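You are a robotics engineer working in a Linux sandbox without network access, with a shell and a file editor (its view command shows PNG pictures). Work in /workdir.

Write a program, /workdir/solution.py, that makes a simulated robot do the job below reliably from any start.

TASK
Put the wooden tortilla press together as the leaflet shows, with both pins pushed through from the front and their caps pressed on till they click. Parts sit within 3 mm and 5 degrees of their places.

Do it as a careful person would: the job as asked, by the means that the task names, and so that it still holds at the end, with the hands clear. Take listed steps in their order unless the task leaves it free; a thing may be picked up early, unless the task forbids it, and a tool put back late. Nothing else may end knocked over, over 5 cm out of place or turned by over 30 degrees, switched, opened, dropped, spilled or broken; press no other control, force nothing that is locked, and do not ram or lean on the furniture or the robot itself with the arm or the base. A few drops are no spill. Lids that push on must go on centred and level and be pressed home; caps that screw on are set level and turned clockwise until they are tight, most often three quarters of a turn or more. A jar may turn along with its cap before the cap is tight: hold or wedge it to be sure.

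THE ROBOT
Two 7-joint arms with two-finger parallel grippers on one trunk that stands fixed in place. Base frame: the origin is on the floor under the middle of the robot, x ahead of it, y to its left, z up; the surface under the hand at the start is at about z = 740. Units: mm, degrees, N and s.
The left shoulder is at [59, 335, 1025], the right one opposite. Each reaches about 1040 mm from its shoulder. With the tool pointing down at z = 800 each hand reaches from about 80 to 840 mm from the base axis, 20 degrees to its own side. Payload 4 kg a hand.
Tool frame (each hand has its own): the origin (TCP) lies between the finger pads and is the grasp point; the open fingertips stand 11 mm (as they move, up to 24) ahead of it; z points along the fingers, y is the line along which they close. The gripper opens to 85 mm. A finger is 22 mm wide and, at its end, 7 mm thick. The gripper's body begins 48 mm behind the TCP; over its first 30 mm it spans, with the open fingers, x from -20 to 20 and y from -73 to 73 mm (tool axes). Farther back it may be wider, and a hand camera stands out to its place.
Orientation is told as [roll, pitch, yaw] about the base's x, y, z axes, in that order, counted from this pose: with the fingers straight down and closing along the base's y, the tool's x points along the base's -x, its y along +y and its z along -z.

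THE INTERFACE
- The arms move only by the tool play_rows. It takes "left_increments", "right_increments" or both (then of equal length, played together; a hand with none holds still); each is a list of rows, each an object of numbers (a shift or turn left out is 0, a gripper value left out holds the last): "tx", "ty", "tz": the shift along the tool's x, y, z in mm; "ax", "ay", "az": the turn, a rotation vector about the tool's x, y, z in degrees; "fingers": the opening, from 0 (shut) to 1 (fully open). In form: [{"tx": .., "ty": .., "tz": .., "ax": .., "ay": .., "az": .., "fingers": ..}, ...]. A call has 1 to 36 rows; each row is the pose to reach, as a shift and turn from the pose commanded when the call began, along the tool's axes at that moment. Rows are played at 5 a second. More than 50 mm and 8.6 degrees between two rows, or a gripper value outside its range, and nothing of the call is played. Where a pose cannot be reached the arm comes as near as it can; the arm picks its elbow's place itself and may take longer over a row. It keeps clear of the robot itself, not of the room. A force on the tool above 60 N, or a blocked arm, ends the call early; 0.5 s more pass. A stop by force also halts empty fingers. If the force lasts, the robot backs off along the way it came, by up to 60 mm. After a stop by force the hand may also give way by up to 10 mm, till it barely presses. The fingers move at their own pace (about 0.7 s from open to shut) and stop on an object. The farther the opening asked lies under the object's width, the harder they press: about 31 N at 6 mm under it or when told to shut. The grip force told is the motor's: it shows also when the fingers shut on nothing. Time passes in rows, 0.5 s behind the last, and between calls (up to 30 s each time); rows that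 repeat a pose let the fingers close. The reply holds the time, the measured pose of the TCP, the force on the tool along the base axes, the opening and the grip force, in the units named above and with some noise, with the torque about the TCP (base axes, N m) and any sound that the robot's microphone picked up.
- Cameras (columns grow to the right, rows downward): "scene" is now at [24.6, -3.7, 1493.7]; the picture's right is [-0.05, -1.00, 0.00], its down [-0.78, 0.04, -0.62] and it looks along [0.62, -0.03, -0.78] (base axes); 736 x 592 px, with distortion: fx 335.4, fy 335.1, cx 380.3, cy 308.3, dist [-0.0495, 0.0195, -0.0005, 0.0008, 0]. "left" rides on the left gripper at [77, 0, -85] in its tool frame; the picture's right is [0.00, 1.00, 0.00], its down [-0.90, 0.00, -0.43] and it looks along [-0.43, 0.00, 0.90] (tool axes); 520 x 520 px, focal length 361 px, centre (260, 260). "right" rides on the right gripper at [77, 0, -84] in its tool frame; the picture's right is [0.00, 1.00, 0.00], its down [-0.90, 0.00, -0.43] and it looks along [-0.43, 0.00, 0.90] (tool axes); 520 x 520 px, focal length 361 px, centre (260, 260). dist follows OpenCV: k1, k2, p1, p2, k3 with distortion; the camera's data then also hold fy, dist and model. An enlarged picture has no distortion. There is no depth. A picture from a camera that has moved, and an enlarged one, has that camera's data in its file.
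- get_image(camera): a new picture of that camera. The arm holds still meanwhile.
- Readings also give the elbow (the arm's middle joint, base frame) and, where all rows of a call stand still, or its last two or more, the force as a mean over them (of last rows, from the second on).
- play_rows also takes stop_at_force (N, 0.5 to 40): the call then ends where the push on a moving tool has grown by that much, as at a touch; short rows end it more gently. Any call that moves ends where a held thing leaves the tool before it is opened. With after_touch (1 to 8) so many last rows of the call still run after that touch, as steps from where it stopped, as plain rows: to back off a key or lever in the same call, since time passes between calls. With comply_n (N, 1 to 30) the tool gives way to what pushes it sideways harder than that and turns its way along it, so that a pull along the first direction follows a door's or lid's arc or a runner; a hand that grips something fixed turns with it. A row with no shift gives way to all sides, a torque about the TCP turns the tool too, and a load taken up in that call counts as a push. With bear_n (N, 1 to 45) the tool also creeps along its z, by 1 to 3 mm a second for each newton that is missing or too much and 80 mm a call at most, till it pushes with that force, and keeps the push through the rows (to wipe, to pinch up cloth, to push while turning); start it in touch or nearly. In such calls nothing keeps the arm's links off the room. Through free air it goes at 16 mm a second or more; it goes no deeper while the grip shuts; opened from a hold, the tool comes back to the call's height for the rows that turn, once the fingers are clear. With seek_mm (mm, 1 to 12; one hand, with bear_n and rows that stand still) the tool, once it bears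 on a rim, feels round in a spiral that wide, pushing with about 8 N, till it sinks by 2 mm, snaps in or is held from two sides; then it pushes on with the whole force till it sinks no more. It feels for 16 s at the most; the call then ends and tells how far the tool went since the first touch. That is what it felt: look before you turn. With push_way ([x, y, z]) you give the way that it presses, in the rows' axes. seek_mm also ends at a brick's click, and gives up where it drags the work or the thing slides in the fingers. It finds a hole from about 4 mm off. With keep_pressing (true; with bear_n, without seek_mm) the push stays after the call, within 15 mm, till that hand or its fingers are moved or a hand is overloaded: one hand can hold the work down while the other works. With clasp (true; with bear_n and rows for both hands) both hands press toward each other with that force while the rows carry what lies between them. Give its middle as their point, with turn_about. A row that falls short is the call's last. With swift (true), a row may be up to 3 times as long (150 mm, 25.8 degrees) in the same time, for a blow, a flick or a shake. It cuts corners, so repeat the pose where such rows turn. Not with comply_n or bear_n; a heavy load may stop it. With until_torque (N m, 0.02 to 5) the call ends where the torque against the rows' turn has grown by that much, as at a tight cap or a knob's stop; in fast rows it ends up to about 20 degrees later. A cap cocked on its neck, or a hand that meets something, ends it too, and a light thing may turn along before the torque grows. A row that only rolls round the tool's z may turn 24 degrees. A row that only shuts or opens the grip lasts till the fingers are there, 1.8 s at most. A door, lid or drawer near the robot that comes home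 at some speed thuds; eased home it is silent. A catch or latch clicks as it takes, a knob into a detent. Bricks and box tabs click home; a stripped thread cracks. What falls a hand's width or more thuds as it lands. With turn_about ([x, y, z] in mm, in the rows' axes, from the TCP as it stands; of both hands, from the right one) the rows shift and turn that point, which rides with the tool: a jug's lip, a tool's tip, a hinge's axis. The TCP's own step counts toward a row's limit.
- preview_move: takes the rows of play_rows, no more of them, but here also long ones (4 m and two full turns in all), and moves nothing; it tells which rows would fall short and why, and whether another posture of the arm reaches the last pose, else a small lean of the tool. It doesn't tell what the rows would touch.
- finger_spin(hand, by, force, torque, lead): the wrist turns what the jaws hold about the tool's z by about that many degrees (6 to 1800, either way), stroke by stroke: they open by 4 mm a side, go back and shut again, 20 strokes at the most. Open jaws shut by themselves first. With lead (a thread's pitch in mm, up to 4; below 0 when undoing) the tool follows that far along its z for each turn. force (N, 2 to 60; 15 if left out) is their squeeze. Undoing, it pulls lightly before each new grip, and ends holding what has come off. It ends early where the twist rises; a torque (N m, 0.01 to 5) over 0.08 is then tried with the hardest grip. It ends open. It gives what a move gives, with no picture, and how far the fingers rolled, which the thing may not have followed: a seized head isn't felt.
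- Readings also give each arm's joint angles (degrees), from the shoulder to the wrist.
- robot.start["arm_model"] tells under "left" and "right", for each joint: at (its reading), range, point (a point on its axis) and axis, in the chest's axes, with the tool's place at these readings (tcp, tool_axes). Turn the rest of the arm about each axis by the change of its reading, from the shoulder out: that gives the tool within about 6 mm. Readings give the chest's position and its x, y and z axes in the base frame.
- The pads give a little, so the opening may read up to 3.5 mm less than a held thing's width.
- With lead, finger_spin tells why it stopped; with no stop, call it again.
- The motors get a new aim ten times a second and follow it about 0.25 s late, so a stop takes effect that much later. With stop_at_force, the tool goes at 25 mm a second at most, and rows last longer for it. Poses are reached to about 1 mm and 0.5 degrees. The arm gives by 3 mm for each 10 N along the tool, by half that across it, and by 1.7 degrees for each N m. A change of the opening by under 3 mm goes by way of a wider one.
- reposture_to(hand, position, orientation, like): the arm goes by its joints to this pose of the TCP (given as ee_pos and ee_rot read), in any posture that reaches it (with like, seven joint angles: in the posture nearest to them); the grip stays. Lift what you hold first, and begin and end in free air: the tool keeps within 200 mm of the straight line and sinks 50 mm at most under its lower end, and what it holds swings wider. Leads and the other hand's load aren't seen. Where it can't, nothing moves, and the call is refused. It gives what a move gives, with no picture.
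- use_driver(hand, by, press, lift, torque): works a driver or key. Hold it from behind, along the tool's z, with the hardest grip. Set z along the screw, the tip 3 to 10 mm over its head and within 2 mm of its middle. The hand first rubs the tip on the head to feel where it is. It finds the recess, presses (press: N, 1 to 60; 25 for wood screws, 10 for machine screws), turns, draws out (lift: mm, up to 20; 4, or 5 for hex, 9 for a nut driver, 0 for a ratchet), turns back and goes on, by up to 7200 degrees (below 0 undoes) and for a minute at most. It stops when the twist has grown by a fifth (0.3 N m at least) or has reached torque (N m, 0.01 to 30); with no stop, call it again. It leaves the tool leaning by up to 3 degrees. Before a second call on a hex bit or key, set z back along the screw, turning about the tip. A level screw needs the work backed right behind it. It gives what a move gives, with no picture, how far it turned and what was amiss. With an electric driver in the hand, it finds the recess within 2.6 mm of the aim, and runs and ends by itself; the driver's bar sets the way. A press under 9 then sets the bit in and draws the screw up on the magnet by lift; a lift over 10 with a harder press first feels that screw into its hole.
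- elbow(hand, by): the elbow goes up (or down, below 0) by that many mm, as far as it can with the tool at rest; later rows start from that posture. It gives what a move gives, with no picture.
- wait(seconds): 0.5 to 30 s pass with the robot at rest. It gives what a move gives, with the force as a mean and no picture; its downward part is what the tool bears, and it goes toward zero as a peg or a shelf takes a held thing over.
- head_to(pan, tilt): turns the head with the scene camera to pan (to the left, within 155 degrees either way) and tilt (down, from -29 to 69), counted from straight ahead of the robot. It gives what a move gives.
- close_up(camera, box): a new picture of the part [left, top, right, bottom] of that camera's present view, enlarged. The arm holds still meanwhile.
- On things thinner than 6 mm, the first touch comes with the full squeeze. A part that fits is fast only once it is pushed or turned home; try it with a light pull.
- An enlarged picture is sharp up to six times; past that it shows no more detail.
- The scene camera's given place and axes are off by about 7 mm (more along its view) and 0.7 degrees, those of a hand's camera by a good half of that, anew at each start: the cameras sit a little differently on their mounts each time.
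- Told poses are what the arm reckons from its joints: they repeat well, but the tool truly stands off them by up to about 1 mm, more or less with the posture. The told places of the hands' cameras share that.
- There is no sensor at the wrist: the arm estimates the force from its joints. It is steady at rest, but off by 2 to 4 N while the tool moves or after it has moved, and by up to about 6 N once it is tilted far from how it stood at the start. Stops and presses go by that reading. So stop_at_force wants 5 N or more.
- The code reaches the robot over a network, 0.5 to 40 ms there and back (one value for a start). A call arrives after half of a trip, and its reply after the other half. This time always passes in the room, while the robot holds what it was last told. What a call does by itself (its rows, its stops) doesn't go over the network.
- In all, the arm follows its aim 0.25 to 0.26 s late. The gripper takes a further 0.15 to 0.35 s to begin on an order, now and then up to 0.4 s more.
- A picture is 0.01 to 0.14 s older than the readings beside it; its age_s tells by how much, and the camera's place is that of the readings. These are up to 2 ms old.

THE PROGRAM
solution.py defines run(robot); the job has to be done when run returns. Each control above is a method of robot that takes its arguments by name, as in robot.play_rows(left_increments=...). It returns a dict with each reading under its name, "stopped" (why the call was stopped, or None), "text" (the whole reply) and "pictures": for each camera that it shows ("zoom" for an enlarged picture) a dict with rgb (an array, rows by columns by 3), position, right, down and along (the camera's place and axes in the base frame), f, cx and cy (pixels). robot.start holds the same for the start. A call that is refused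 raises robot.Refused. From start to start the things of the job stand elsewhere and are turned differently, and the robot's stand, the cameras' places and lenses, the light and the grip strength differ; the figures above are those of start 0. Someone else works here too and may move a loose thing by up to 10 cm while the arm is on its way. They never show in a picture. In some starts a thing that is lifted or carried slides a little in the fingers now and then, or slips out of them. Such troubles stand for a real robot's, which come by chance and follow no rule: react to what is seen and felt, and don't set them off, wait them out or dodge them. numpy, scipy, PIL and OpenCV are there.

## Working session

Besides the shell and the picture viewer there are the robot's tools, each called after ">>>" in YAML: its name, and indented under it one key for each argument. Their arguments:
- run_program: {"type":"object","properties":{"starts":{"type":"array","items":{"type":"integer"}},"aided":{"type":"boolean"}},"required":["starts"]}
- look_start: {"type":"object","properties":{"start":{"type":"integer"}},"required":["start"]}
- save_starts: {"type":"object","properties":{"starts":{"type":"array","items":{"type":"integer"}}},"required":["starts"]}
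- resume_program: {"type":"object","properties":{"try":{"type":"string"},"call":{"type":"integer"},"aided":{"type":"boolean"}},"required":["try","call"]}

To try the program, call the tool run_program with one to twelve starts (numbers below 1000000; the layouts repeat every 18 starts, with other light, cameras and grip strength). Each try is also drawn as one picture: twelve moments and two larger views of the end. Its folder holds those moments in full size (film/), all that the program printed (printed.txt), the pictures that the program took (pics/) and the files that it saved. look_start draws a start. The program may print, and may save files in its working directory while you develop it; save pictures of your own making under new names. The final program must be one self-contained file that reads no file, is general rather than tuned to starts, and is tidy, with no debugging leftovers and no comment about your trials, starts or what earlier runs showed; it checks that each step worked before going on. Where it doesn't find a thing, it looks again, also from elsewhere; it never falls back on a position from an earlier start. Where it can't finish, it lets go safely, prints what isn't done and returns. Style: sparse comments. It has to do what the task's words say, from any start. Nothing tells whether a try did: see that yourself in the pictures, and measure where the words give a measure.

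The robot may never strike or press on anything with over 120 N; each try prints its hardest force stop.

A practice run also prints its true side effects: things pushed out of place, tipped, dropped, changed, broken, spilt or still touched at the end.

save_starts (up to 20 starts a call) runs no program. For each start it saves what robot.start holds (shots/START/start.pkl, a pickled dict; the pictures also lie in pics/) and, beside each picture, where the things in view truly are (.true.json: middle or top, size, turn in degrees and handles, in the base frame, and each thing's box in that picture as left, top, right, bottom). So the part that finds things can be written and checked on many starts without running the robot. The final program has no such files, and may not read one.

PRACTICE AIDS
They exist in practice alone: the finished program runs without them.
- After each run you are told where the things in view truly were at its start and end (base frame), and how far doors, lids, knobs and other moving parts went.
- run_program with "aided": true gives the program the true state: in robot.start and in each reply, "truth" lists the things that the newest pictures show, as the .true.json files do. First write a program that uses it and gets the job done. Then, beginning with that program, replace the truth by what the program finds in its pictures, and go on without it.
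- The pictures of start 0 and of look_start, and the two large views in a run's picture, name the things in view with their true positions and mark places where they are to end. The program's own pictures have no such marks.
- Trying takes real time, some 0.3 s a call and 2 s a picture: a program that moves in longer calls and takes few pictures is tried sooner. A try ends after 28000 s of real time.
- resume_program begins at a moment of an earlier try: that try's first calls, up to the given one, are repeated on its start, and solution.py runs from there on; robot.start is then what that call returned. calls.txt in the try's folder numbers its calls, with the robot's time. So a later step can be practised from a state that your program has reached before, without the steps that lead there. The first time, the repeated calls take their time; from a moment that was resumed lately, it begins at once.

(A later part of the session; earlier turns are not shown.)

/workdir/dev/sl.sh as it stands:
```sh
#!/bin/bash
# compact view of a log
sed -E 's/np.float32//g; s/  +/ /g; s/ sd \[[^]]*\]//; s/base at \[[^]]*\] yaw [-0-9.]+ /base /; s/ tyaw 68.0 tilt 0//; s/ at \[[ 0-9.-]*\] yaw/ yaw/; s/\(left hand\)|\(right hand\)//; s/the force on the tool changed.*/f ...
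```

>>> run_program:
  starts: [1,2,3,4,5,6,7,8,9,10,11,13]
  aided: true

```text
start 1: the program ran to its end; ended at 663 s after 316 calls; force stops 0; side effects: none; picture: runs/014_start1/film.png
truly, at the start (base frame, mm): wooden press base middle [607.0, -6.0, 755.0], turned 67.0 degrees; short hinge block middle [660.0, 255.0, 765.0], turned 77.0 degrees; tall lever post middle [467.0, 206.0, 792.0], turned -89.0 degrees; short hinge block middle [413.0, 9.0, 765.0], turned 116.0 degrees; tall lever post middle [557.0, 286.0, 792.0], turned -88.0 degrees; wooden press lid middle [734.0, -413.0, 766.0], turned 121.0 degrees; wooden press lever middle [442.0, 392.0, 753.0], turned -86.0 degrees; wooden hinge pin middle [501.0, -262.0, 761.0], turned -102.0 degrees; wooden hinge pin middle [489.0, -315.0, 761.0], turned -102.0 degrees; pin cap middle [476.0, -374.0, 761.0], turned -102.0 degrees; pin cap middle [465.0, -428.0, 761.0], turned -102.0 degrees; pin rest middle [483.0, -345.0, 750.0], turned -102.0 degrees
truly, at the end (base frame, mm): wooden press base middle [607.0, -6.0, 755.0], turned 67.0 degrees; short hinge block middle [679.0, 88.0, 773.0], turned 67.0 degrees; tall lever post middle [535.0, -100.0, 800.0], turned -113.0 degrees; short hinge block middle [624.0, 111.0, 773.0], turned 67.0 degrees; tall lever post middle [590.0, -123.0, 800.0], turned -113.0 degrees; wooden press lid middle [612.0, 8.0, 796.0], turned -113.0 degrees; wooden press lever middle [613.0, 7.0, 836.0], turned -113.0 degrees; wooden hinge pin middle [647.0, 101.0, 782.0], turned -113.0 degrees; wooden hinge pin middle [559.0, -110.0, 835.0], turned -113.0 degrees; pin cap middle [698.0, 80.0, 782.0], turned -113.0 degrees; pin cap middle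 [610.0, -131.0, 835.0], turned -113.0 degrees
The press is assembled.

start 2: the program ran to its end; ended at 894 s after 428 calls; force stops 0; side effects: none; picture: runs/014_start2/film.png
truly, at the start (base frame, mm): wooden press base middle [471.0, 90.0, 755.0], turned 85.0 degrees; short hinge block middle [365.0, 589.0, 765.0], turned 165.0 degrees; tall lever post middle [655.0, 199.0, 792.0], turned 3.0 degrees; short hinge block middle [440.0, 374.0, 765.0], turned -116.0 degrees; tall lever post middle [676.0, 453.0, 792.0], turned 177.0 degrees; wooden press lid middle [698.0, -214.0, 766.0], turned -2.0 degrees; wooden press lever middle [605.0, 411.0, 753.0], turned 86.0 degrees; wooden hinge pin middle [475.0, -161.0, 761.0], turned -84.0 degrees; wooden hinge pin middle [481.0, -216.0, 761.0], turned -84.0 degrees; pin cap middle [487.0, -276.0, 761.0], turned -84.0 degrees; pin cap middle [493.0, -331.0, 761.0], turned -84.0 degrees; pin rest middle [484.0, -246.0, 750.0], turned -84.0 degrees; leaflet middle [855.0, 214.0, 873.0], turned -79.0 degrees
truly, at the end (base frame, mm): wooden press base middle [503.0, 84.0, 755.0], turned 82.0 degrees; short hinge block middle [548.0, 194.0, 773.0], turned -98.0 degrees; tall lever post middle [458.0, -25.0, 800.0], turned -98.0 degrees; short hinge block middle [489.0, 202.0, 773.0], turned 82.0 degrees; tall lever post middle [518.0, -33.0, 800.0], turned 82.0 degrees; wooden press lid middle [505.0, 98.0, 796.0], turned -98.0 degrees; wooden press lever middle [507.0, 99.0, 836.0], turned -98.0 degrees; wooden hinge pin middle [514.0, 198.0, 782.0], turned -98.0 degrees; wooden hinge pin middle [484.0, -28.0, 835.0], turned -98.0 degrees; pin cap middle [569.0, 190.0, 782.0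], turned -98.0 degrees; pin cap middle [538.0, -36.0, 835.0], turned -98.0 degrees
Setback with the lid: the lid slipped out of the fingers.
Setback with the hinge pin: the hinge pin would not go through.
Setback with the lever pin: the lever pin would not go through.
The press is assembled.

start 3: the program ran to its end; ended at 345 s after 119 calls; force stops 0; side effects: none; picture: runs/014_start3/film.png
truly, at the start (base frame, mm): wooden press base middle [450.0, -22.0, 755.0], turned -81.0 degrees; short hinge block middle [396.0, 311.0, 765.0], turned 158.0 degrees; tall lever post middle [682.0, 255.0, 792.0], turned -176.0 degrees; short hinge block middle [646.0, 369.0, 765.0], turned -97.0 degrees; tall lever post middle [371.0, 380.0, 792.0], turned -177.0 degrees; wooden press lid middle [622.0, -393.0, 766.0], turned -173.0 degrees; wooden press lever middle [419.0, 228.0, 753.0], turned 174.0 degrees; wooden hinge pin middle [352.0, -268.0, 761.0], turned -76.0 degrees; wooden hinge pin middle [365.0, -321.0, 761.0], turned -76.0 degrees; pin cap middle [379.0, -380.0, 761.0], turned -76.0 degrees; pin cap middle [392.0, -433.0, 761.0], turned -76.0 degrees; pin rest middle [372.0, -350.0, 750.0], turned -76.0 degrees; leaflet middle [756.0, -65.0, 873.0], turned -89.0 degrees
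truly, at the end (base frame, mm): wooden press base middle [449.0, -24.0, 755.0], turned -81.0 degrees; short hinge block middle [295.0, 18.0, 749.0], turned -11.0 degrees; tall lever post middle [682.0, 255.0, 792.0], turned -176.0 degrees; short hinge block middle [460.0, 94.0, 773.0], turned 98.0 degrees; tall lever post middle [371.0, 380.0, 792.0], turned -177.0 degrees; wooden press lid middle [622.0, -393.0, 766.0], turned -173.0 degrees; wooden press lever middle [419.0, 228.0, 753.0], turned 174.0 degrees; wooden hinge pin middle [352.0, -268.0, 761.0], turned -76.0 degrees; wooden hinge pin middle [365.0, -321.0, 761.0], turned -76.0 degrees; pin cap middle [379.0, -380.0, 761.0], turned -76.0 degrees; pin cap middle [392.0, -433.0, 761.0], turned -76.0 degrees
Setback with the front hinge block: the hinge block could not be made out in the fingers.
Setback with the front hinge block: there is no way to bring the front hinge block to its seat.
Setback with the front hinge block: there is no way to bring the front hinge block to its seat.
Setback with the front hinge block: there is no way to bring the front hinge block to its seat.
Setback with the front hinge block: there is no way to bring the front hinge block to its seat.
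Setback with the front hinge block: there is no way to bring the front hinge block to its seat.
Setback with the front hinge block: there is no way to bring the front hinge block to its seat.
Setback with the front hinge block: there is no way to bring the front hinge block to its seat.
Setback with the front hinge block: there is no way to bring the front hinge block to its seat.
Setback with the front hinge block: there is no way to bring the front hinge block to its seat.
Setback with the front hinge block: there is no way to bring the front hinge block to its seat.
Setback with the front hinge block: there is no way to bring the front hinge block to its seat.
Not done: front hinge block, back lever post, front lever post, lid, hinge pin, hinge cap, lever, lever pin, lever cap.

start 4: the program ran to its end; ended at 669 s after 314 calls; force stops 0; side effects: none; picture: runs/014_start4/film.png
truly, at the start (base frame, mm): wooden press base middle [641.0, -45.0, 755.0], turned -159.0 degrees; short hinge block middle [386.0, 381.0, 765.0], turned -75.0 degrees; tall lever post middle [570.0, 247.0, 792.0], turned 100.0 degrees; short hinge block middle [486.0, 395.0, 765.0], turned -50.0 degrees; tall lever post middle [524.0, 299.0, 792.0], turned -166.0 degrees; wooden press lid middle [711.0, -406.0, 766.0], turned -114.0 degrees; wooden press lever middle [709.0, 453.0, 753.0], turned -180.0 degrees; wooden hinge pin middle [471.0, -248.0, 761.0], turned -89.0 degrees; wooden hinge pin middle [472.0, -303.0, 761.0], turned -89.0 degrees; pin cap middle [473.0, -363.0, 761.0], turned -89.0 degrees; pin cap middle [474.0, -418.0, 761.0], turned -89.0 degrees; pin rest middle [473.0, -333.0, 750.0], turned -89.0 degrees
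truly, at the end (base frame, mm): wooden press base middle [642.0, -45.0, 755.0], turned -159.0 degrees; short hinge block middle [759.0, -33.0, 773.0], turned 21.0 degrees; tall lever post middle [524.0, -58.0, 800.0], turned -159.0 degrees; short hinge block middle [737.0, 24.0, 773.0], turned -159.0 degrees; tall lever post middle [545.0, -115.0, 800.0], turned -159.0 degrees; wooden press lid middle [655.0, -40.0, 796.0], turned -159.0 degrees; wooden press lever middle [656.0, -41.0, 836.0], turned -159.0 degrees; wooden hinge pin middle [747.0, -1.0, 782.0], turned -159.0 degrees; wooden hinge pin middle [533.0, -83.0, 835.0], turned -159.0 degrees; pin cap middle [767.0, -52.0, 782.0], turned -159.0 degrees; pin cap middle [553.0, -134.0, 835.0], turned -159.0 degrees
The press is assembled.

start 5: the program ran to its end; ended at 275 s after 96 calls; force stops 0; side effects: none; picture: runs/014_start5/film.png
truly, at the start (base frame, mm): wooden press base middle [614.0, -87.0, 755.0], turned 4.0 degrees; short hinge block middle [436.0, -83.0, 765.0], turned 98.0 degrees; tall lever post middle [598.0, 419.0, 792.0], turned -171.0 degrees; short hinge block middle [532.0, 388.0, 765.0], turned 146.0 degrees; tall lever post middle [796.0, 255.0, 792.0], turned 62.0 degrees; wooden press lid middle [742.0, -442.0, 766.0], turned -16.0 degrees; wooden press lever middle [582.0, 114.0, 753.0], turned -27.0 degrees; wooden hinge pin middle [503.0, -316.0, 761.0], turned -83.0 degrees; wooden hinge pin middle [510.0, -371.0, 761.0], turned -83.0 degrees; pin cap middle [517.0, -431.0, 761.0], turned -83.0 degrees; pin cap middle [524.0, -486.0, 761.0], turned -83.0 degrees; pin rest middle [514.0, -401.0, 750.0], turned -83.0 degrees
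truly, at the end (base frame, mm): wooden press base middle [614.0, -87.0, 755.0], turned 4.0 degrees; short hinge block middle [730.0, -110.0, 773.0], turned 4.0 degrees; tall lever post middle [598.0, 419.0, 792.0], turned -171.0 degrees; short hinge block middle [726.0, -50.0, 773.0], turned -176.0 degrees; tall lever post middle [796.0, 255.0, 792.0], turned 62.0 degrees; wooden press lid middle [742.0, -442.0, 766.0], turned -16.0 degrees; wooden press lever middle [582.0, 114.0, 753.0], turned -27.0 degrees; wooden hinge pin middle [503.0, -316.0, 761.0], turned -83.0 degrees; wooden hinge pin middle [510.0, -371.0, 761.0], turned -83.0 degrees; pin cap middle [517.0, -431.0, 761.0], turned -83.0 degrees; pin cap middle [524.0, -486.0, 761.0], turned -83.0 degrees
Setback with the front hinge block: the front hinge block does not sit right.
Setback with the front hinge block: there is no way to bring the front hinge block to its seat.
Setback with the front hinge block: there is no way to bring the front hinge block to its seat.
Setback with the front hinge block: there is no way to bring the front hinge block to its seat.
Setback with the front hinge block: there is no way to bring the front hinge block to its seat.
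Setback with the front hinge block: there is no way to bring the front hinge block to its seat.
Setback with the front hinge block: there is no way to bring the front hinge block to its seat.
Setback with the front hinge block: there is no way to bring the front hinge block to its seat.
Setback with the front hinge block: there is no way to bring the front hinge block to its seat.
Setback with the front hinge block: there is no way to bring the front hinge block to its seat.
Not done: front hinge block, back lever post, front lever post, lid, hinge pin, hinge cap, lever, lever pin, lever cap.

start 6: the program ran to its end; ended at 719 s after 333 calls; force stops 0; side effects: none; picture: runs/014_start6/film.png
truly, at the start (base frame, mm): wooden press base middle [628.0, 54.0, 755.0], turned 29.0 degrees; short hinge block middle [477.0, 253.0, 765.0], turned -107.0 degrees; tall lever post middle [627.0, 462.0, 792.0], turned -66.0 degrees; short hinge block middle [503.0, 341.0, 765.0], turned -118.0 degrees; tall lever post middle [763.0, 416.0, 792.0], turned -64.0 degrees; wooden press lid middle [738.0, -281.0, 766.0], turned -63.0 degrees; wooden press lever middle [739.0, 282.0, 753.0], turned -171.0 degrees; wooden hinge pin middle [491.0, -197.0, 761.0], turned -89.0 degrees; wooden hinge pin middle [493.0, -252.0, 761.0], turned -89.0 degrees; pin cap middle [494.0, -312.0, 761.0], turned -89.0 degrees; pin cap middle [495.0, -367.0, 761.0], turned -89.0 degrees; pin rest middle [493.0, -282.0, 750.0], turned -89.0 degrees
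truly, at the end (base frame, mm): wooden press base middle [628.0, 54.0, 755.0], turned 29.0 degrees; short hinge block middle [713.0, 136.0, 773.0], turned 29.0 degrees; tall lever post middle [544.0, -29.0, 800.0], turned 29.0 degrees; short hinge block middle [743.0, 84.0, 773.0], turned 29.0 degrees; tall lever post middle [514.0, 24.0, 800.0], turned -150.0 degrees; wooden press lid middle [641.0, 61.0, 796.0], turned -151.0 degrees; wooden press lever middle [642.0, 60.0, 836.0], turned -150.0 degrees; wooden hinge pin middle [726.0, 114.0, 782.0], turned -150.0 degrees; wooden hinge pin middle [526.0, 1.0, 835.0], turned -150.0 degrees; pin cap middle [753.0, 66.0, 782.0], turned -150.0 degrees; pin cap middle [554.0, -47.0, 836.0], turned -150.0 degrees
Setback with the lid: the lid slipped out of the fingers.
The press is assembled.

start 7: the program ran to its end; ended at 728 s after 357 calls; force stops 0; side effects: none; picture: runs/014_start7/film.png
truly, at the start (base frame, mm): wooden press base middle [498.0, -84.0, 755.0], turned -90.0 degrees; short hinge block middle [581.0, 406.0, 765.0], turned 77.0 degrees; tall lever post middle [494.0, 119.0, 792.0], turned -69.0 degrees; short hinge block middle [434.0, 206.0, 765.0], turned -173.0 degrees; tall lever post middle [357.0, 82.0, 792.0], turned 78.0 degrees; wooden press lid middle [621.0, -384.0, 766.0], turned 97.0 degrees; wooden press lever middle [278.0, 121.0, 753.0], turned 89.0 degrees; wooden hinge pin middle [398.0, -323.0, 761.0], turned -108.0 degrees; wooden hinge pin middle [381.0, -375.0, 761.0], turned -108.0 degrees; pin cap middle [362.0, -432.0, 761.0], turned -108.0 degrees; pin cap middle [345.0, -485.0, 761.0], turned -108.0 degrees; leaflet middle [741.0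, 31.0, 873.0], turned -90.0 degrees; pin rest middle [372.0, -403.0, 750.0], turned -108.0 degrees
truly, at the end (base frame, mm): wooden press base middle [500.0, -83.0, 755.0], turned -90.0 degrees; short hinge block middle [531.0, 31.0, 773.0], turned -91.0 degrees; tall lever post middle [469.0, -198.0, 800.0], turned -90.0 degrees; short hinge block middle [471.0, 31.0, 773.0], turned -90.0 degrees; tall lever post middle [530.0, -198.0, 800.0], turned 90.0 degrees; wooden press lid middle [501.0, -69.0, 796.0], turned -90.0 degrees; wooden press lever middle [501.0, -68.0, 836.0], turned -91.0 degrees; wooden hinge pin middle [496.0, 31.0, 782.0], turned -91.0 degrees; wooden hinge pin middle [495.0, -198.0, 835.0], turned -90.0 degrees; pin cap middle [551.0, 31.0, 782.0], turned -91.0 degrees; pin cap middle [550.0, -198.0, 835.0], turned -90.0 degrees
Setback with the front hinge block: the hinge block could not be made out in the fingers.
The press is assembled.

start 8: the program ran to its end; ended at 957 s after 430 calls; force stops 0; side effects: none; picture: runs/014_start8/film.png
truly, at the start (base frame, mm): wooden press base middle [720.0, -21.0, 755.0], turned 89.0 degrees; short hinge block middle [834.0, 339.0, 765.0], turned 170.0 degrees; tall lever post middle [438.0, 346.0, 792.0], turned 30.0 degrees; short hinge block middle [590.0, 101.0, 765.0], turned 141.0 degrees; tall lever post middle [699.0, 457.0, 792.0], turned -75.0 degrees; wooden press lid middle [733.0, -350.0, 766.0], turned -38.0 degrees; wooden press lever middle [565.0, 260.0, 753.0], turned 4.0 degrees; wooden hinge pin middle [494.0, -270.0, 761.0], turned -93.0 degrees; wooden hinge pin middle [491.0, -325.0, 761.0], turned -93.0 degrees; pin cap middle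 [489.0, -385.0, 761.0], turned -93.0 degrees; pin cap middle [486.0, -440.0, 761.0], turned -93.0 degrees; pin rest middle [490.0, -355.0, 750.0], turned -93.0 degrees
truly, at the end (base frame, mm): wooden press base middle [720.0, -21.0, 755.0], turned 89.0 degrees; short hinge block middle [691.0, 94.0, 773.0], turned 90.0 degrees; tall lever post middle [749.0, -136.0, 800.0], turned -91.0 degrees; short hinge block middle [751.0, 94.0, 773.0], turned 89.0 degrees; tall lever post middle [689.0, -135.0, 800.0], turned -91.0 degrees; wooden press lid middle [720.0, -6.0, 796.0], turned -91.0 degrees; wooden press lever middle [565.0, 260.0, 753.0], turned 4.0 degrees; wooden hinge pin middle [717.0, 94.0, 782.0], turned -91.0 degrees; wooden hinge pin middle [491.0, -325.0, 761.0], turned -93.0 degrees; pin cap middle [475.0, 0.0, 751.0], turned -90.0 degrees; pin cap middle [486.0, -440.0, 761.0], turned -93.0 degrees
Setback with the hinge cap: reposture_to was refused: it found no way there; nothing moved.
Setback with the hinge cap: reposture_to was refused: it found no way there; nothing moved.
Setback with the hinge cap: reposture_to was refused: it found no way there; nothing moved.
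Setback with the hinge cap: reposture_to was refused: it found no way there; nothing moved.
Setback with the hinge cap: reposture_to was refused: it found no way there; nothing moved.
Setback with the hinge cap: reposture_to was refused: it found no way there; nothing moved.
Setback with the hinge cap: reposture_to was refused: it found no way there; nothing moved.
Setback with the hinge cap: reposture_to was refused: it found no way there; nothing moved.
Setback with the hinge cap: reposture_to was refused: it found no way there; nothing moved.
Setback with the hinge cap: reposture_to was refused: it found no way there; nothing moved.
Not done: hinge cap, lever, lever pin, lever cap.

start 9: the program ran to its end; ended at 854 s after 255 calls; force stops 0; side effects: none; picture: runs/014_start9/film.png
truly, at the start (base frame, mm): wooden press base middle [741.0, -104.0, 755.0], turned -102.0 degrees; short hinge block middle [614.0, 195.0, 765.0], turned 137.0 degrees; tall lever post middle [673.0, 263.0, 792.0], turned -162.0 degrees; tall lever post middle [530.0, 258.0, 792.0], turned -148.0 degrees; wooden press lid middle [765.0, -417.0, 766.0], turned -20.0 degrees; wooden press lever middle [658.0, 115.0, 753.0], turned -5.0 degrees; wooden hinge pin middle [555.0, -275.0, 761.0], turned -90.0 degrees; wooden hinge pin middle [555.0, -330.0, 761.0], turned -90.0 degrees; pin cap middle [555.0, -391.0, 761.0], turned -90.0 degrees; pin cap middle [555.0, -446.0, 761.0], turned -90.0 degrees; pin rest middle [555.0, -360.0, 750.0], turned -90.0 degrees
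truly, at the end (base frame, mm): wooden press base middle [740.0, -104.0, 755.0], turned -101.0 degrees; short hinge block middle [792.0, 2.0, 773.0], turned 79.0 degrees; tall lever post middle [688.0, -211.0, 800.0], turned 79.0 degrees; short hinge block middle [733.0, 14.0, 773.0], turned 79.0 degrees; tall lever post middle [747.0, -222.0, 800.0], turned 79.0 degrees; wooden press lid middle [743.0, -90.0, 796.0], turned -102.0 degrees; wooden press lever middle [658.0, 115.0, 753.0], turned -5.0 degrees; wooden hinge pin middle [759.0, 9.0, 782.0], turned -101.0 degrees; wooden hinge pin middle [555.0, -330.0, 761.0], turned -90.0 degrees; pin cap middle [580.0, -388.0, 761.0], turned -89.0 degrees; pin cap middle [555.0, -446.0, 761.0], turned -90.0 degrees
Setback with the front lever post: reposture_to was refused: it found no way there; nothing moved.
Setback with the hinge cap: there is no way to bring the hinge cap to its seat.
Setback with the hinge cap: there is no way to bring the hinge cap to its seat.
Setback with the hinge cap: there is no way to bring the hinge cap to its seat.
Setback with the hinge cap: there is no way to bring the hinge cap to its seat.
Setback with the hinge cap: there is no way to bring the hinge cap to its seat.
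Setback with the hinge cap: there is no way to bring the hinge cap to its seat.
Setback with the hinge cap: there is no way to bring the hinge cap to its seat.
Setback with the hinge cap: there is no way to bring the hinge cap to its seat.
Setback with the hinge cap: there is no way to bring the hinge cap to its seat.
Setback with the hinge cap: there is no way to bring the hinge cap to its seat.
Setback with the hinge cap: there is no way to bring the hinge cap to its seat.
Not done: hinge cap, lever, lever pin, lever cap.

start 10: the program ran to its end; ended at 445 s after 198 calls; force stops 0; side effects: none; picture: runs/014_start10/film.png
truly, at the start (base frame, mm): wooden press base middle [426.0, 69.0, 755.0], turned -180.0 degrees; short hinge block middle [588.0, 324.0, 765.0], turned -27.0 degrees; tall lever post middle [525.0, 217.0, 792.0], turned 52.0 degrees; short hinge block middle [525.0, 271.0, 765.0], turned 178.0 degrees; tall lever post middle [470.0, 413.0, 792.0], turned -73.0 degrees; wooden press lid middle [561.0, -218.0, 766.0], turned 83.0 degrees; wooden press lever middle [361.0, 347.0, 753.0], turned -76.0 degrees; wooden hinge pin middle [360.0, -170.0, 761.0], turned -93.0 degrees; wooden hinge pin middle [358.0, -225.0, 761.0], turned -93.0 degrees; pin cap middle [355.0, -285.0, 761.0], turned -93.0 degrees; pin cap middle [352.0, -340.0, 761.0], turned -93.0 degrees; pin rest middle [356.0, -255.0, 750.0], turned -93.0 degrees
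truly, at the end (base frame, mm): wooden press base middle [426.0, 69.0, 755.0], turned -180.0 degrees; short hinge block middle [540.0, 39.0, 773.0], turned -180.0 degrees; tall lever post middle [311.0, 98.0, 800.0], turned 0.0 degrees; short hinge block middle [541.0, 99.0, 773.0], turned -180.0 degrees; tall lever post middle [312.0, 38.0, 800.0], turned 0.0 degrees; wooden press lid middle [561.0, -218.0, 766.0], turned 83.0 degrees; wooden press lever middle [361.0, 347.0, 753.0], turned -76.0 degrees; wooden hinge pin middle [360.0, -170.0, 761.0], turned -93.0 degrees; wooden hinge pin middle [358.0, -225.0, 761.0], turned -93.0 degrees; pin cap middle [355.0, -285.0, 761.0], turned -93.0 degrees; pin cap middle [352.0, -340.0, 761.0], turned -93.0 degrees
Setback with the front lever post: the front lever post does not sit right.
Not done: front lever post, lid, hinge pin, hinge cap, lever, lever pin, lever cap.

start 11: the program ran to its end; ended at 817 s after 405 calls; force stops 0; side effects: none; picture: runs/014_start11/film.png
truly, at the start (base frame, mm): wooden press base middle [649.0, -64.0, 755.0], turned 106.0 degrees; short hinge block middle [544.0, 266.0, 765.0], turned 17.0 degrees; tall lever post middle [753.0, 264.0, 792.0], turned 146.0 degrees; short hinge block middle [761.0, 380.0, 765.0], turned 59.0 degrees; tall lever post middle [607.0, 254.0, 792.0], turned -4.0 degrees; wooden press lid middle [806.0, -417.0, 766.0], turned 98.0 degrees; wooden press lever middle [640.0, 174.0, 753.0], turned 166.0 degrees; wooden hinge pin middle [548.0, -284.0, 761.0], turned -75.0 degrees; wooden hinge pin middle [562.0, -337.0, 761.0], turned -75.0 degrees; pin cap middle [578.0, -396.0, 761.0], turned -75.0 degrees; pin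 cap middle [592.0, -449.0, 761.0], turned -75.0 degrees; pin rest middle [570.0, -366.0, 750.0], turned -75.0 degrees
truly, at the end (base frame, mm): wooden press base middle [674.0, -57.0, 755.0], turned 97.0 degrees; short hinge block middle [630.0, 52.0, 773.0], turned -83.0 degrees; tall lever post middle [719.0, -167.0, 800.0], turned 97.0 degrees; short hinge block middle [689.0, 60.0, 773.0], turned -83.0 degrees; tall lever post middle [659.0, -175.0, 800.0], turned -83.0 degrees; wooden press lid middle [672.0, -43.0, 796.0], turned -83.0 degrees; wooden press lever middle [673.0, -42.0, 836.0], turned -83.0 degrees; wooden hinge pin middle [655.0, 56.0, 782.0], turned -83.0 degrees; wooden hinge pin middle [685.0, -171.0, 835.0], turned -82.0 degrees
Setback with the back hinge block: reposture_to was refused: it found no way there; nothing moved.
Setback with the lid: the fingers met something on the way to the lid.
Setback with the hinge pin: the hinge pin would not go through.
The press is assembled.

start 13: the program ran to its end; ended at 537 s after 230 calls; force stops 0; side effects: none; picture: runs/014_start13/film.png
truly, at the start (base frame, mm): wooden press base middle [684.0, 70.0, 755.0], turned -76.0 degrees; short hinge block middle [411.0, -74.0, 765.0], turned -32.0 degrees; tall lever post middle [421.0, 232.0, 792.0], turned 96.0 degrees; short hinge block middle [667.0, 263.0, 765.0], turned -148.0 degrees; tall lever post middle [503.0, 280.0, 792.0], turned -79.0 degrees; wooden press lid middle [699.0, -364.0, 766.0], turned -10.0 degrees; wooden press lever middle [503.0, 100.0, 753.0], turned 97.0 degrees; wooden hinge pin middle [487.0, -225.0, 761.0], turned -95.0 degrees; wooden hinge pin middle [482.0, -279.0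, 761.0], turned -95.0 degrees; pin cap middle [476.0, -340.0, 761.0], turned -95.0 degrees; pin cap middle [471.0, -394.0, 761.0], turned -95.0 degrees; pin rest middle [479.0, -309.0, 750.0], turned -95.0 degrees
truly, at the end (base frame, mm): wooden press base middle [684.0, 71.0, 755.0], turned -76.0 degrees; short hinge block middle [628.0, 176.0, 773.0], turned 104.0 degrees; tall lever post middle [421.0, 232.0, 792.0], turned 96.0 degrees; short hinge block middle [686.0, 189.0, 773.0], turned 104.0 degrees; tall lever post middle [503.0, 280.0, 792.0], turned -79.0 degrees; wooden press lid middle [699.0, -364.0, 766.0], turned -10.0 degrees; wooden press lever middle [503.0, 100.0, 753.0], turned 97.0 degrees; wooden hinge pin middle [487.0, -225.0, 761.0], turned -95.0 degrees; wooden hinge pin middle [482.0, -279.0, 761.0], turned -95.0 degrees; pin cap middle [476.0, -340.0, 761.0], turned -95.0 degrees; pin cap middle [471.0, -394.0, 761.0], turned -95.0 degrees
Setback with the front hinge block: the hinge block could not be made out in the fingers.
Setback with the front hinge block: the hinge block could not be made out in the fingers.
Setback with the front hinge block: the front hinge block would not go into its mortise.
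Setback with the front hinge block: the front hinge block does not sit right.
Setback with the front hinge block: reposture_to was refused: it found no way there; nothing moved.
Not done: front hinge block, back lever post, front lever post, lid, hinge pin, hinge cap, lever, lever pin, lever cap.
```

```bash
cd /workdir/runs; for d in 014_*; do echo $d $(tail -1 $d/log.txt); done; S=/workdir/dev/sl.sh; echo ---- 3; grep -n -B9 -A7 -m1 TROUBLE 014_start3/log.txt | $S | cut -c1-190; grep -A6 "ADVANCE" 014_start3/log.txt | $S | cut -c1-190 | sed -n '17,28p'; echo ---- 5; grep -B14 -m1 TROUBLE 014_start5/log.txt | $S | cut -c1-190
```

```text
014_start1 [316 t664] END real 1168 cpu 117
014_start10 [198 t445] END real 777 cpu 85
014_start11 [404 t817] END real 1370 cpu 112
014_start13 [229 t538] END real 956 cpu 107
014_start2 [428 t894] END real 1581 cpu 153
014_start3 [119 t214] END real 774 cpu 185
014_start4 [314 t669] END real 1202 cpu 114
014_start5 [96 t210] END real 537 cpu 108
014_start6 [333 t719] END real 1212 cpu 112
014_start7 [357 t728] END real 1231 cpu 120
014_start8 [420 t957] END real 1557 cpu 179
014_start9 [254 t554] END real 1418 cpu 411
---- 3
91-[92 t189] go [ 0 0. 31.] at [-0.69 -0.99 31.02] F [-2.07 1.65 -1.2 ] False
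92-[94 t189] slip 9 0 0.42 0.5
93-[94 t189] fit ['left38', 'scene39'] q 0.80 [0.78 0.82] base dx [ 0 0. 0 0 0 -0.] sh 0.88/477 ERR [-0.8 -0.6 -0.6] tyaw -81.0 tilt 0
94- hinge block yaw 99.2 dx [ 0.4 0 0.5 0 0.8 0 ] sh 0.50/78 ERR [ 2.2 -8.7 -20.6] tyaw 104.0 tilt 48
95-[95 t193] go [ 0 0. 31.] at [-0.2 -1.02 31.35] F [-1.49 -1.08 -1.2 ] False
96-[97 t193] slip 4 0 0.32 0.37
97-[97 t193] slip 9 0 0.37 0.43
98-[97 t193] fit rejected ['left40', 'scene41'] q 0.80 [0.79 0.8 ] base dx [ 0 0 0 0 0 0.] sh 0.90/480 ERR [-1. -0.4 -0.7] tyaw -81.0 tilt 0
99- hinge block yaw 99.2 dx [ 0.2 0.1 0.9 -0.1 0.1 0 ] sh 0.43/103 ERR [ 2.2 -9.8 -29.8] tyaw 104.0 tilt 47
100:[97 t193] TROUBLE the hinge block could not be made out in the fingers
101-[107 t214] review: missing hinge block -0.99864376 1.0
102-[107 t214] seek hinge block 31 [(0.42), (0.42), (0.36), (0.3), (0.28)] None
103-[107 t214] === ADVANCE front hinge block real 459 cpu 55
104-[108 t214] seek hinge block 112 [(0.62), (0.58), (0.51), (0.49), (0.47), (0.42), (0.42), (0.4), (0.38), (0.37), (0.36), (0.35)] 0.79
105-[108 t214] fit ['scene43'] q 0.79 [0.79] hinge block yaw 170.8 dx [ 0.7 -0.2 -1.8 1.6 -2.9 -1.2] sh 0.79/75 ERR [ 0.4 -1.4 -1.8] tyaw -11.0 tilt 90
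106-[108 t214] TROUBLE there is no way to bring the front hinge block to its seat
107-[109 t214] === ADVANCE front hinge block real 480 cpu 65
[107 t214] === ADVANCE front hinge block real 459 cpu 55
[108 t214] seek hinge block 112 [(0.62), (0.58), (0.51), (0.49), (0.47), (0.42), (0.42), (0.4), (0.38), (0.37), (0.36), (0.35)] 0.79
[108 t214] fit ['scene43'] q 0.79 [0.79] hinge block yaw 170.8 dx [ 0.7 -0.2 -1.8 1.6 -2.9 -1.2] sh 0.79/75 ERR [ 0.4 -1.4 -1.8] tyaw -11.0 tilt 90
[108 t214] TROUBLE there is no way to bring the front hinge block to its seat
[109 t214] === ADVANCE front hinge block real 480 cpu 65
[109 t214] TROUBLE there is no way to bring the front hinge block to its seat
[110 t214] === ADVANCE front hinge block real 499 cpu 76
[110 t214] TROUBLE there is no way to bring the front hinge block to its seat
[111 t214] === ADVANCE front hinge block real 520 cpu 87
[111 t214] TROUBLE there is no way to bring the front hinge block to its seat
[112 t214] === ADVANCE front hinge block real 542 cpu 98
[112 t214] TROUBLE there is no way to bring the front hinge block to its seat
---- 5
[52 t136] === ADVANCE front hinge block real 295 cpu 35
[52 t136] PLAN front hinge block left 2.09 tilts 15.0 15.01 grip [ 4.71 0 17.59] [-0.97 0 0.26] 
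[58 t154] fit ['left26'] q 0.82 [0.82] hinge block yaw 146.5 dx [ 1.4 2.8 0 0. 0 1.6] sh 0.82/50 ERR [-0.7 -0.6 -0.3] tyaw 146.0 tilt 0
[64 t171] slip 4 0 0.71 1.0
[64 t171] fit ['left27'] q 0.84 [0.84] base dx [ 0 0 0 0 0 0.] sh 0.84/102 ERR [-0.1 -0.8 0 ] tyaw 4.0 tilt 0
 hinge block yaw -176.3 dx [-1.3 -0.1 -1. 0 0.4 0 ] sh 1.00/29 ERR [-2.4 0.1 -3.1] tyaw -176.0 tilt 0
[65 t176] go [ 0 0. 31.] at [-0.11 -0.25 31.37] F [ 0.94 0.54 -0.8 ] False
[67 t176] fit ['left28', 'scene29'] q 0.86 [0.86 0.87] base dx [-0.9 0.5 -0.1 0 0. 0 ] sh 0.88/428 ERR [-1. -0.3 -0.1] tyaw 4.0 tilt 0
 hinge block yaw -176.3 dx [-0.2 0 0 0 1.2 0 ] sh 0.88/57 ERR [-1.9 0.1 -3.1] tyaw -176.0 tilt 1
[68 t179] go [ 0 0. 31.] at [ 0.45 -0.62 31.03] F [-0.17 0.41 0.7 ] False
[69 t182] go [ 0 0. -2.] at [ 0.48 -0.16 -2.37] F [-0.54 0.94 0.3 ] False
[74 t186] fit ['left30', 'scene31'] q 0.87 [0.87 0.87] base dx [ 0.5 -0.2 0.1 0 0 0 ] sh 0.89/415 ERR [-0.5 -0.5 -0.1] tyaw 4.0 tilt 0
 hinge block yaw -176.3 dx [ 0.1 0 0 0 0 0.1] sh 0.83/31 ERR [-1.1 0.2 -2.9] tyaw -176.0 tilt 0
[74 t186] VERIFY front hinge block [ 0.63 -0.19 -2.34] 0.27 0.83
[74 t186] TROUBLE the front hinge block does not sit right
```

```bash
cd /workdir/runs; S=/workdir/dev/sl.sh; echo ---- 10; grep -B12 -A16 -m1 TROUBLE 014_start10/log.txt | $S | cut -c1-190; echo ---- 13; grep -B6 -A3 TROUBLE 014_start13/log.txt | $S | cut -c1-170 | head -60
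```

```text
---- 10
[108 t246] slip 4 0 0.73 0.97
[108 t246] fit ['left41'] q 0.86 [0.86] base dx [0 0 0 0 0 0.] sh 0.92/152 ERR [ 0.1 -0.5 -0.1] tyaw -180.0 tilt 0
 lever post yaw 0.3 dx [-2.1 0 -1.6 0.1 0.1 0 ] sh 0.97/70 ERR [ 1.3 0.2 -2.7] tyaw 0.0 tilt 0
[109 t251] go [ 0 0. 31.] at [-0.34 -0.16 31.23] F [-0.5 -0.7 -0.5] False
[111 t251] slip 4 0 0.92 0.99
[111 t251] fit ['left42', 'scene43'] q 0.76 [0.74 0.77] base dx [0 0 -0.1 0 0 0 ] sh 0.81/315 ERR [ 0.6 -0.8 -0.2] tyaw -180.0 tilt 0
 lever post yaw 0.4 dx [-1.9 0.1 -2.2 0 1.3 0 ] sh 0.99/67 ERR [ 3.1 0.1 -4.1] tyaw 0.0 tilt 0
[112 t252] go [ 0 0. 31.] at [-0.64 0.03 31.39] F [ 0.6 0 0.8] False
[113 t256] go [ 0 0. -2.] at [-0.76 -0.11 -2.3 ] F [-2.4 -0.1 1.1] False
[118 t261] fit ['left44', 'scene45'] q 0.74 [0.75 0.72] base dx [-0.3 -0.1 0 0 0 0 ] sh 0.83/340 ERR [ 0.2 -0.9 -0.2] tyaw -180.0 tilt 0
 lever post yaw 0.2 dx [-0.1 0.3 0 0.1 0 0.1] sh 0.83/67 ERR [ 1.9 -0.2 -3. ] tyaw 0.0 tilt 0
[118 t261] VERIFY front lever post [-0.9 0.15 -2.31] 0.19 0.83
[118 t261] TROUBLE the front lever post does not sit right
[121 t266] === ADVANCE front lever post real 514 cpu 48
[121 t266] PLAN front lever post left 0.37 tilts 0.06 0.04 grip [0 0 4.71] [1. 0 0.] 
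[126 t279] fit rejected ['left48'] q 0.85 [0.85] lever post yaw 1.2 dx [-2. -1. -0.7 -0.4 -0.9 1. ] sh 0.85/52 ERR [-0.2 -1.2 -3.6] tyaw 0.0 tilt 0
[126 t279] seek lever post 2 [(0.11)] None
[126 t279] things changed
[126 t279] === ADVANCE front lever post real 528 cpu 50
[129 t286] seek lever post 93 [(0.57), (0.52), (0.48), (0.45), (0.44), (0.42), (0.42), (0.38), (0.32), (0.29)] 0.96
[129 t286] fit ['scene49'] q 0.96 [0.96] lever post yaw 3.5 dx [ 0.5 0.5 0.1 2.2 -6.2 -9.1] sh 0.96/53 ERR [-6.2 -1.8 21.6] tyaw 0.0 tilt 0
[129 t286] PLAN front lever post left 0.32 tilts 8.64 15.01 grip [3.29 0 4.28] [-0.97 0 0.26] 
[133 t298] fit rejected ['left51'] q 0.59 [0.59] lever post yaw 2.3 dx [ 1.5 -0.2 0.2 -0.2 0.7 -1.3] sh 0.59/27 ERR [-4.7 -2. 21.7] tyaw 0.0 tilt 0
[133 t298] seek lever post 46 [(0.48), (0.36), (0.33), (0.29), (0.28), (0.26), (0.25)] None
[133 t298] things changed
[133 t298] === ADVANCE front lever post real 554 cpu 53
[136 t306] seek lever post 77 [(0.57), (0.55), (0.47), (0.43), (0.42), (0.41), (0.39), (0.29)] 0.87
[136 t306] fit ['scene52'] q 0.87 [0.87] lever post yaw 3.3 dx [ 0.5 -0.5 -0.4 0.8 -3.6 3.3] sh 0.87/54 ERR [-7.8 -2.3 21.1] tyaw 0.0 tilt 0
[136 t306] PLAN front lever post left 0.33 tilts 11.36 15.01 grip [3.29 0 4.28] [-0.97 0 0.26] 
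---- 13
[68 t156] slip 9 0 0.39 0.49
[68 t156] fit ['left28', 'scene29'] q 0.73 [0.69 0.75] base dx [ 0 -0.1 -0.1 0 0 0 ] sh 0.76/494 ERR [-0.2 -1.5 -0.7] tyaw -76.0 tilt 0
 hinge block yaw 103.4 dx [ 0.2 0.1 1.3 -0.1 0.1 0 ] sh 0.49/90 ERR [ -0.4 0.6 -19. ] tyaw -77.0 tilt 4
[69 t161] go [ 0 0. 31.] at [-0.1 0.08 31.47] F [ 0.15 -0.24 -1. ] False
[71 t161] fit rejected ['left30', 'scene31'] q 0.75 [0.77 0.74] base dx [ 0.2 -0.1 -0.1 0 0 0 ] sh 0.81/503 ERR [0 -1.5 -0.9] tyaw -76.0 tilt 0
 hinge block yaw 103.4 dx [ 0.5 0 0.4 0 0.5 0 ] sh 0.42/90 ERR [ -0.9 -0.1 -19.3] tyaw -77.0 tilt 4
[71 t161] TROUBLE the hinge block could not be made out in the fingers
[81 t184] review: missing hinge block -0.74346805 1.0
[81 t184] seek hinge block 7 [(0.32), (0.18)] 0.84
[81 t184] fit ['scene32'] q 0.84 [0.84] hinge block yaw 7.0 dx [ 1.6 0.8 0 0 0 -1.9] sh 0.84/31 ERR [ 2.1 -0.2 9.7] tyaw 0.0 tilt 90
--
[92 t214] fit ['left35'] q 0.90 [0.9] base dx [ 0 0. 0 0 0 0.] sh 0.96/135 ERR [-1.1 -1.5 -0.9] tyaw -76.0 tilt 0
 hinge block yaw -76.2 dx [ 0.2 0.2 0.2 -0.1 1. 0.1] sh 0.88/37 ERR [ 1.1 -4.2 -3.8] tyaw -81.0 tilt 94
[93 t219] go [ 0 0. 31.] at [-0.15 -0.31 30.69] F [-0.58 -0.28 -0.2 ] False
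[95 t219] slip 0 7 0.36 0.44
[95 t219] fit rejected ['left36', 'scene37'] q 0.75 [0.83 0.7 ] base dx [-0.1 0.1 -0.1 0 0 0 ] sh 0.81/505 ERR [0 -1.4 -1.2] tyaw -76.0 tilt 0
 hinge block yaw -77.2 dx [-0.1 -0.1 -0.7 0 0. 0 ] sh 0.44/85 ERR [ 2.1 -8.2 -2.9] tyaw -78.0 tilt 93
[95 t219] TROUBLE the hinge block could not be made out in the fingers
[105 t245] === ADVANCE front hinge block real 488 cpu 51
[105 t245] PLAN front hinge block left 0.93 tilts 15.19 15.11 grip [ 4.71 0 17.59] [-0.97 0 0.26] 
[110 t259] fit rejected ['left40'] q 0.50 [0.5] hinge block yaw 0.2 dx [-4. 0.9 0 0 0 0.2] sh 0.50/58 ERR [-8.8 0.5 9.6] tyaw 1.0 tilt 90
--
[154 t354] fit ['left55', 'scene56'] q 0.84 [0.93 0.78] base dx [ 0.3 0.4 -0.1 0 0 -0.1] sh 0.86/562 ERR [ 0.2 -0.7 -1.2] tyaw -76.0 tilt 0
 hinge block yaw -76.5 dx [-0.1 0 0 0 -0.2 0 ] sh 0.56/60 ERR [ 0.6 -1.3 6.8] tyaw -77.0 tilt 179
[155 t360] go [ 0 0. 31.] at [-0.49 0.26 30.38] F [-0.28 0.99 0.6 ] False
[156 t362] ! play_rows stopped in row 5 : force
[156 t362] go [ 0 -1.5 -2. ] at [ 0.17 -0.12 29.75] F [-0.54 1.16 1.1 ] True
[157 t363] go [ 0 0. 31.] at [-0.18 -1.25 30.85] F [0.21 1.29 1.3 ] False
[157 t363] TROUBLE the front hinge block would not go into its mortise
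[163 t386] ! play_rows stopped in row 6 : force
[169 t398] === ADVANCE front hinge block real 770 cpu 84
[169 t398] PLAN front hinge block left 0.67 tilts 14.99 15.05 grip [ 4.71 0 17.59] [-0.97 0 0.26] 
--
[193 t447] ! play_rows stopped in row 15 : force
[193 t447] go [ 0 0. -2.] at [-0.03 0.37 4.28] F [-0.03 0.73 0.3 ] True
[194 t449] go [ 0 0. -2.] at [ 0.51 0.55 -2.12] F [0.02 0.92 0.1 ] False
[199 t454] fit ['left69', 'scene70'] q 0.77 [0.88 0.73] base dx [-0.4 -0.2 0.1 0 0. 0 ] sh 0.82/513 ERR [-0.7 -1.2 -1. ] tyaw -76.0 tilt 0
 hinge block yaw 103.4 dx [-0.5 -0.2 0.1 0 0 0 ] sh 0.41/80 ERR [-0.1 -1.9 -3.7] tyaw 104.0 tilt 180
[199 t454] VERIFY front hinge block [-0.02 0.36 -2.03] 0.22 0.41
[199 t454] TROUBLE the front hinge block does not sit right
[201 t457] === ADVANCE front hinge block real 869 cpu 96
[201 t457] PLAN front hinge block left 0.91 tilts 15.28 15.12 grip [ 4.71 0 17.59] [ 0.97 0 -0.26] 
[205 t470] fit rejected ['left73'] q 0.79 [0.79] hinge block yaw 103.1 dx [ 2.1 -5.2 1.8 1.3 -0.6 -0.3] sh 0.79/53 ERR [ 2. -7.1 -1.9] tyaw 104.0 tilt 180
--
[211 t488] seek hinge block 130 [(0.6), (0.5), (0.47), (0.41), (0.4), (0.38)] 0.72
[211 t488] fit ['right75'] q 0.72 [0.72] hinge block yaw 102.0 dx [-1. 2.5 1.1 0.6 -1.6 4.7] sh 0.72/81 ERR [-0.6 -3. 22. ] tyaw 104.0 tilt 180
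[211 t488] things changed
[211 t488] === ADVANCE front hinge block real 901 cpu 99
[211 t488] PLAN front hinge block left 0.54 tilts 14.73 15.12 grip [ 4.71 0 17.59] [ 0.97 0 -0.26] 
[213 t494] REFUSED reposture_to was refused: it found no way there; nothing moved
[213 t494] TROUBLE reposture_to was refused: it found no way there; nothing moved
[214 t494] === ADVANCE front hinge block real 908 cpu 100
[214 t494] PLAN front hinge block left 0.82 tilts 15.45 15.12 grip [-4.71 0 17.59] [-0.97 0 -0.26] 
[218 t504] fit rejected ['left78'] q 0.38 [0.38] hinge block yaw 104.6 dx [-0.3 -2.7 -0.6 0.2 -1.7 2.5] sh 0.38/82 ERR [-1. -5.7 21.4] tyaw 104.0 tilt 180
```

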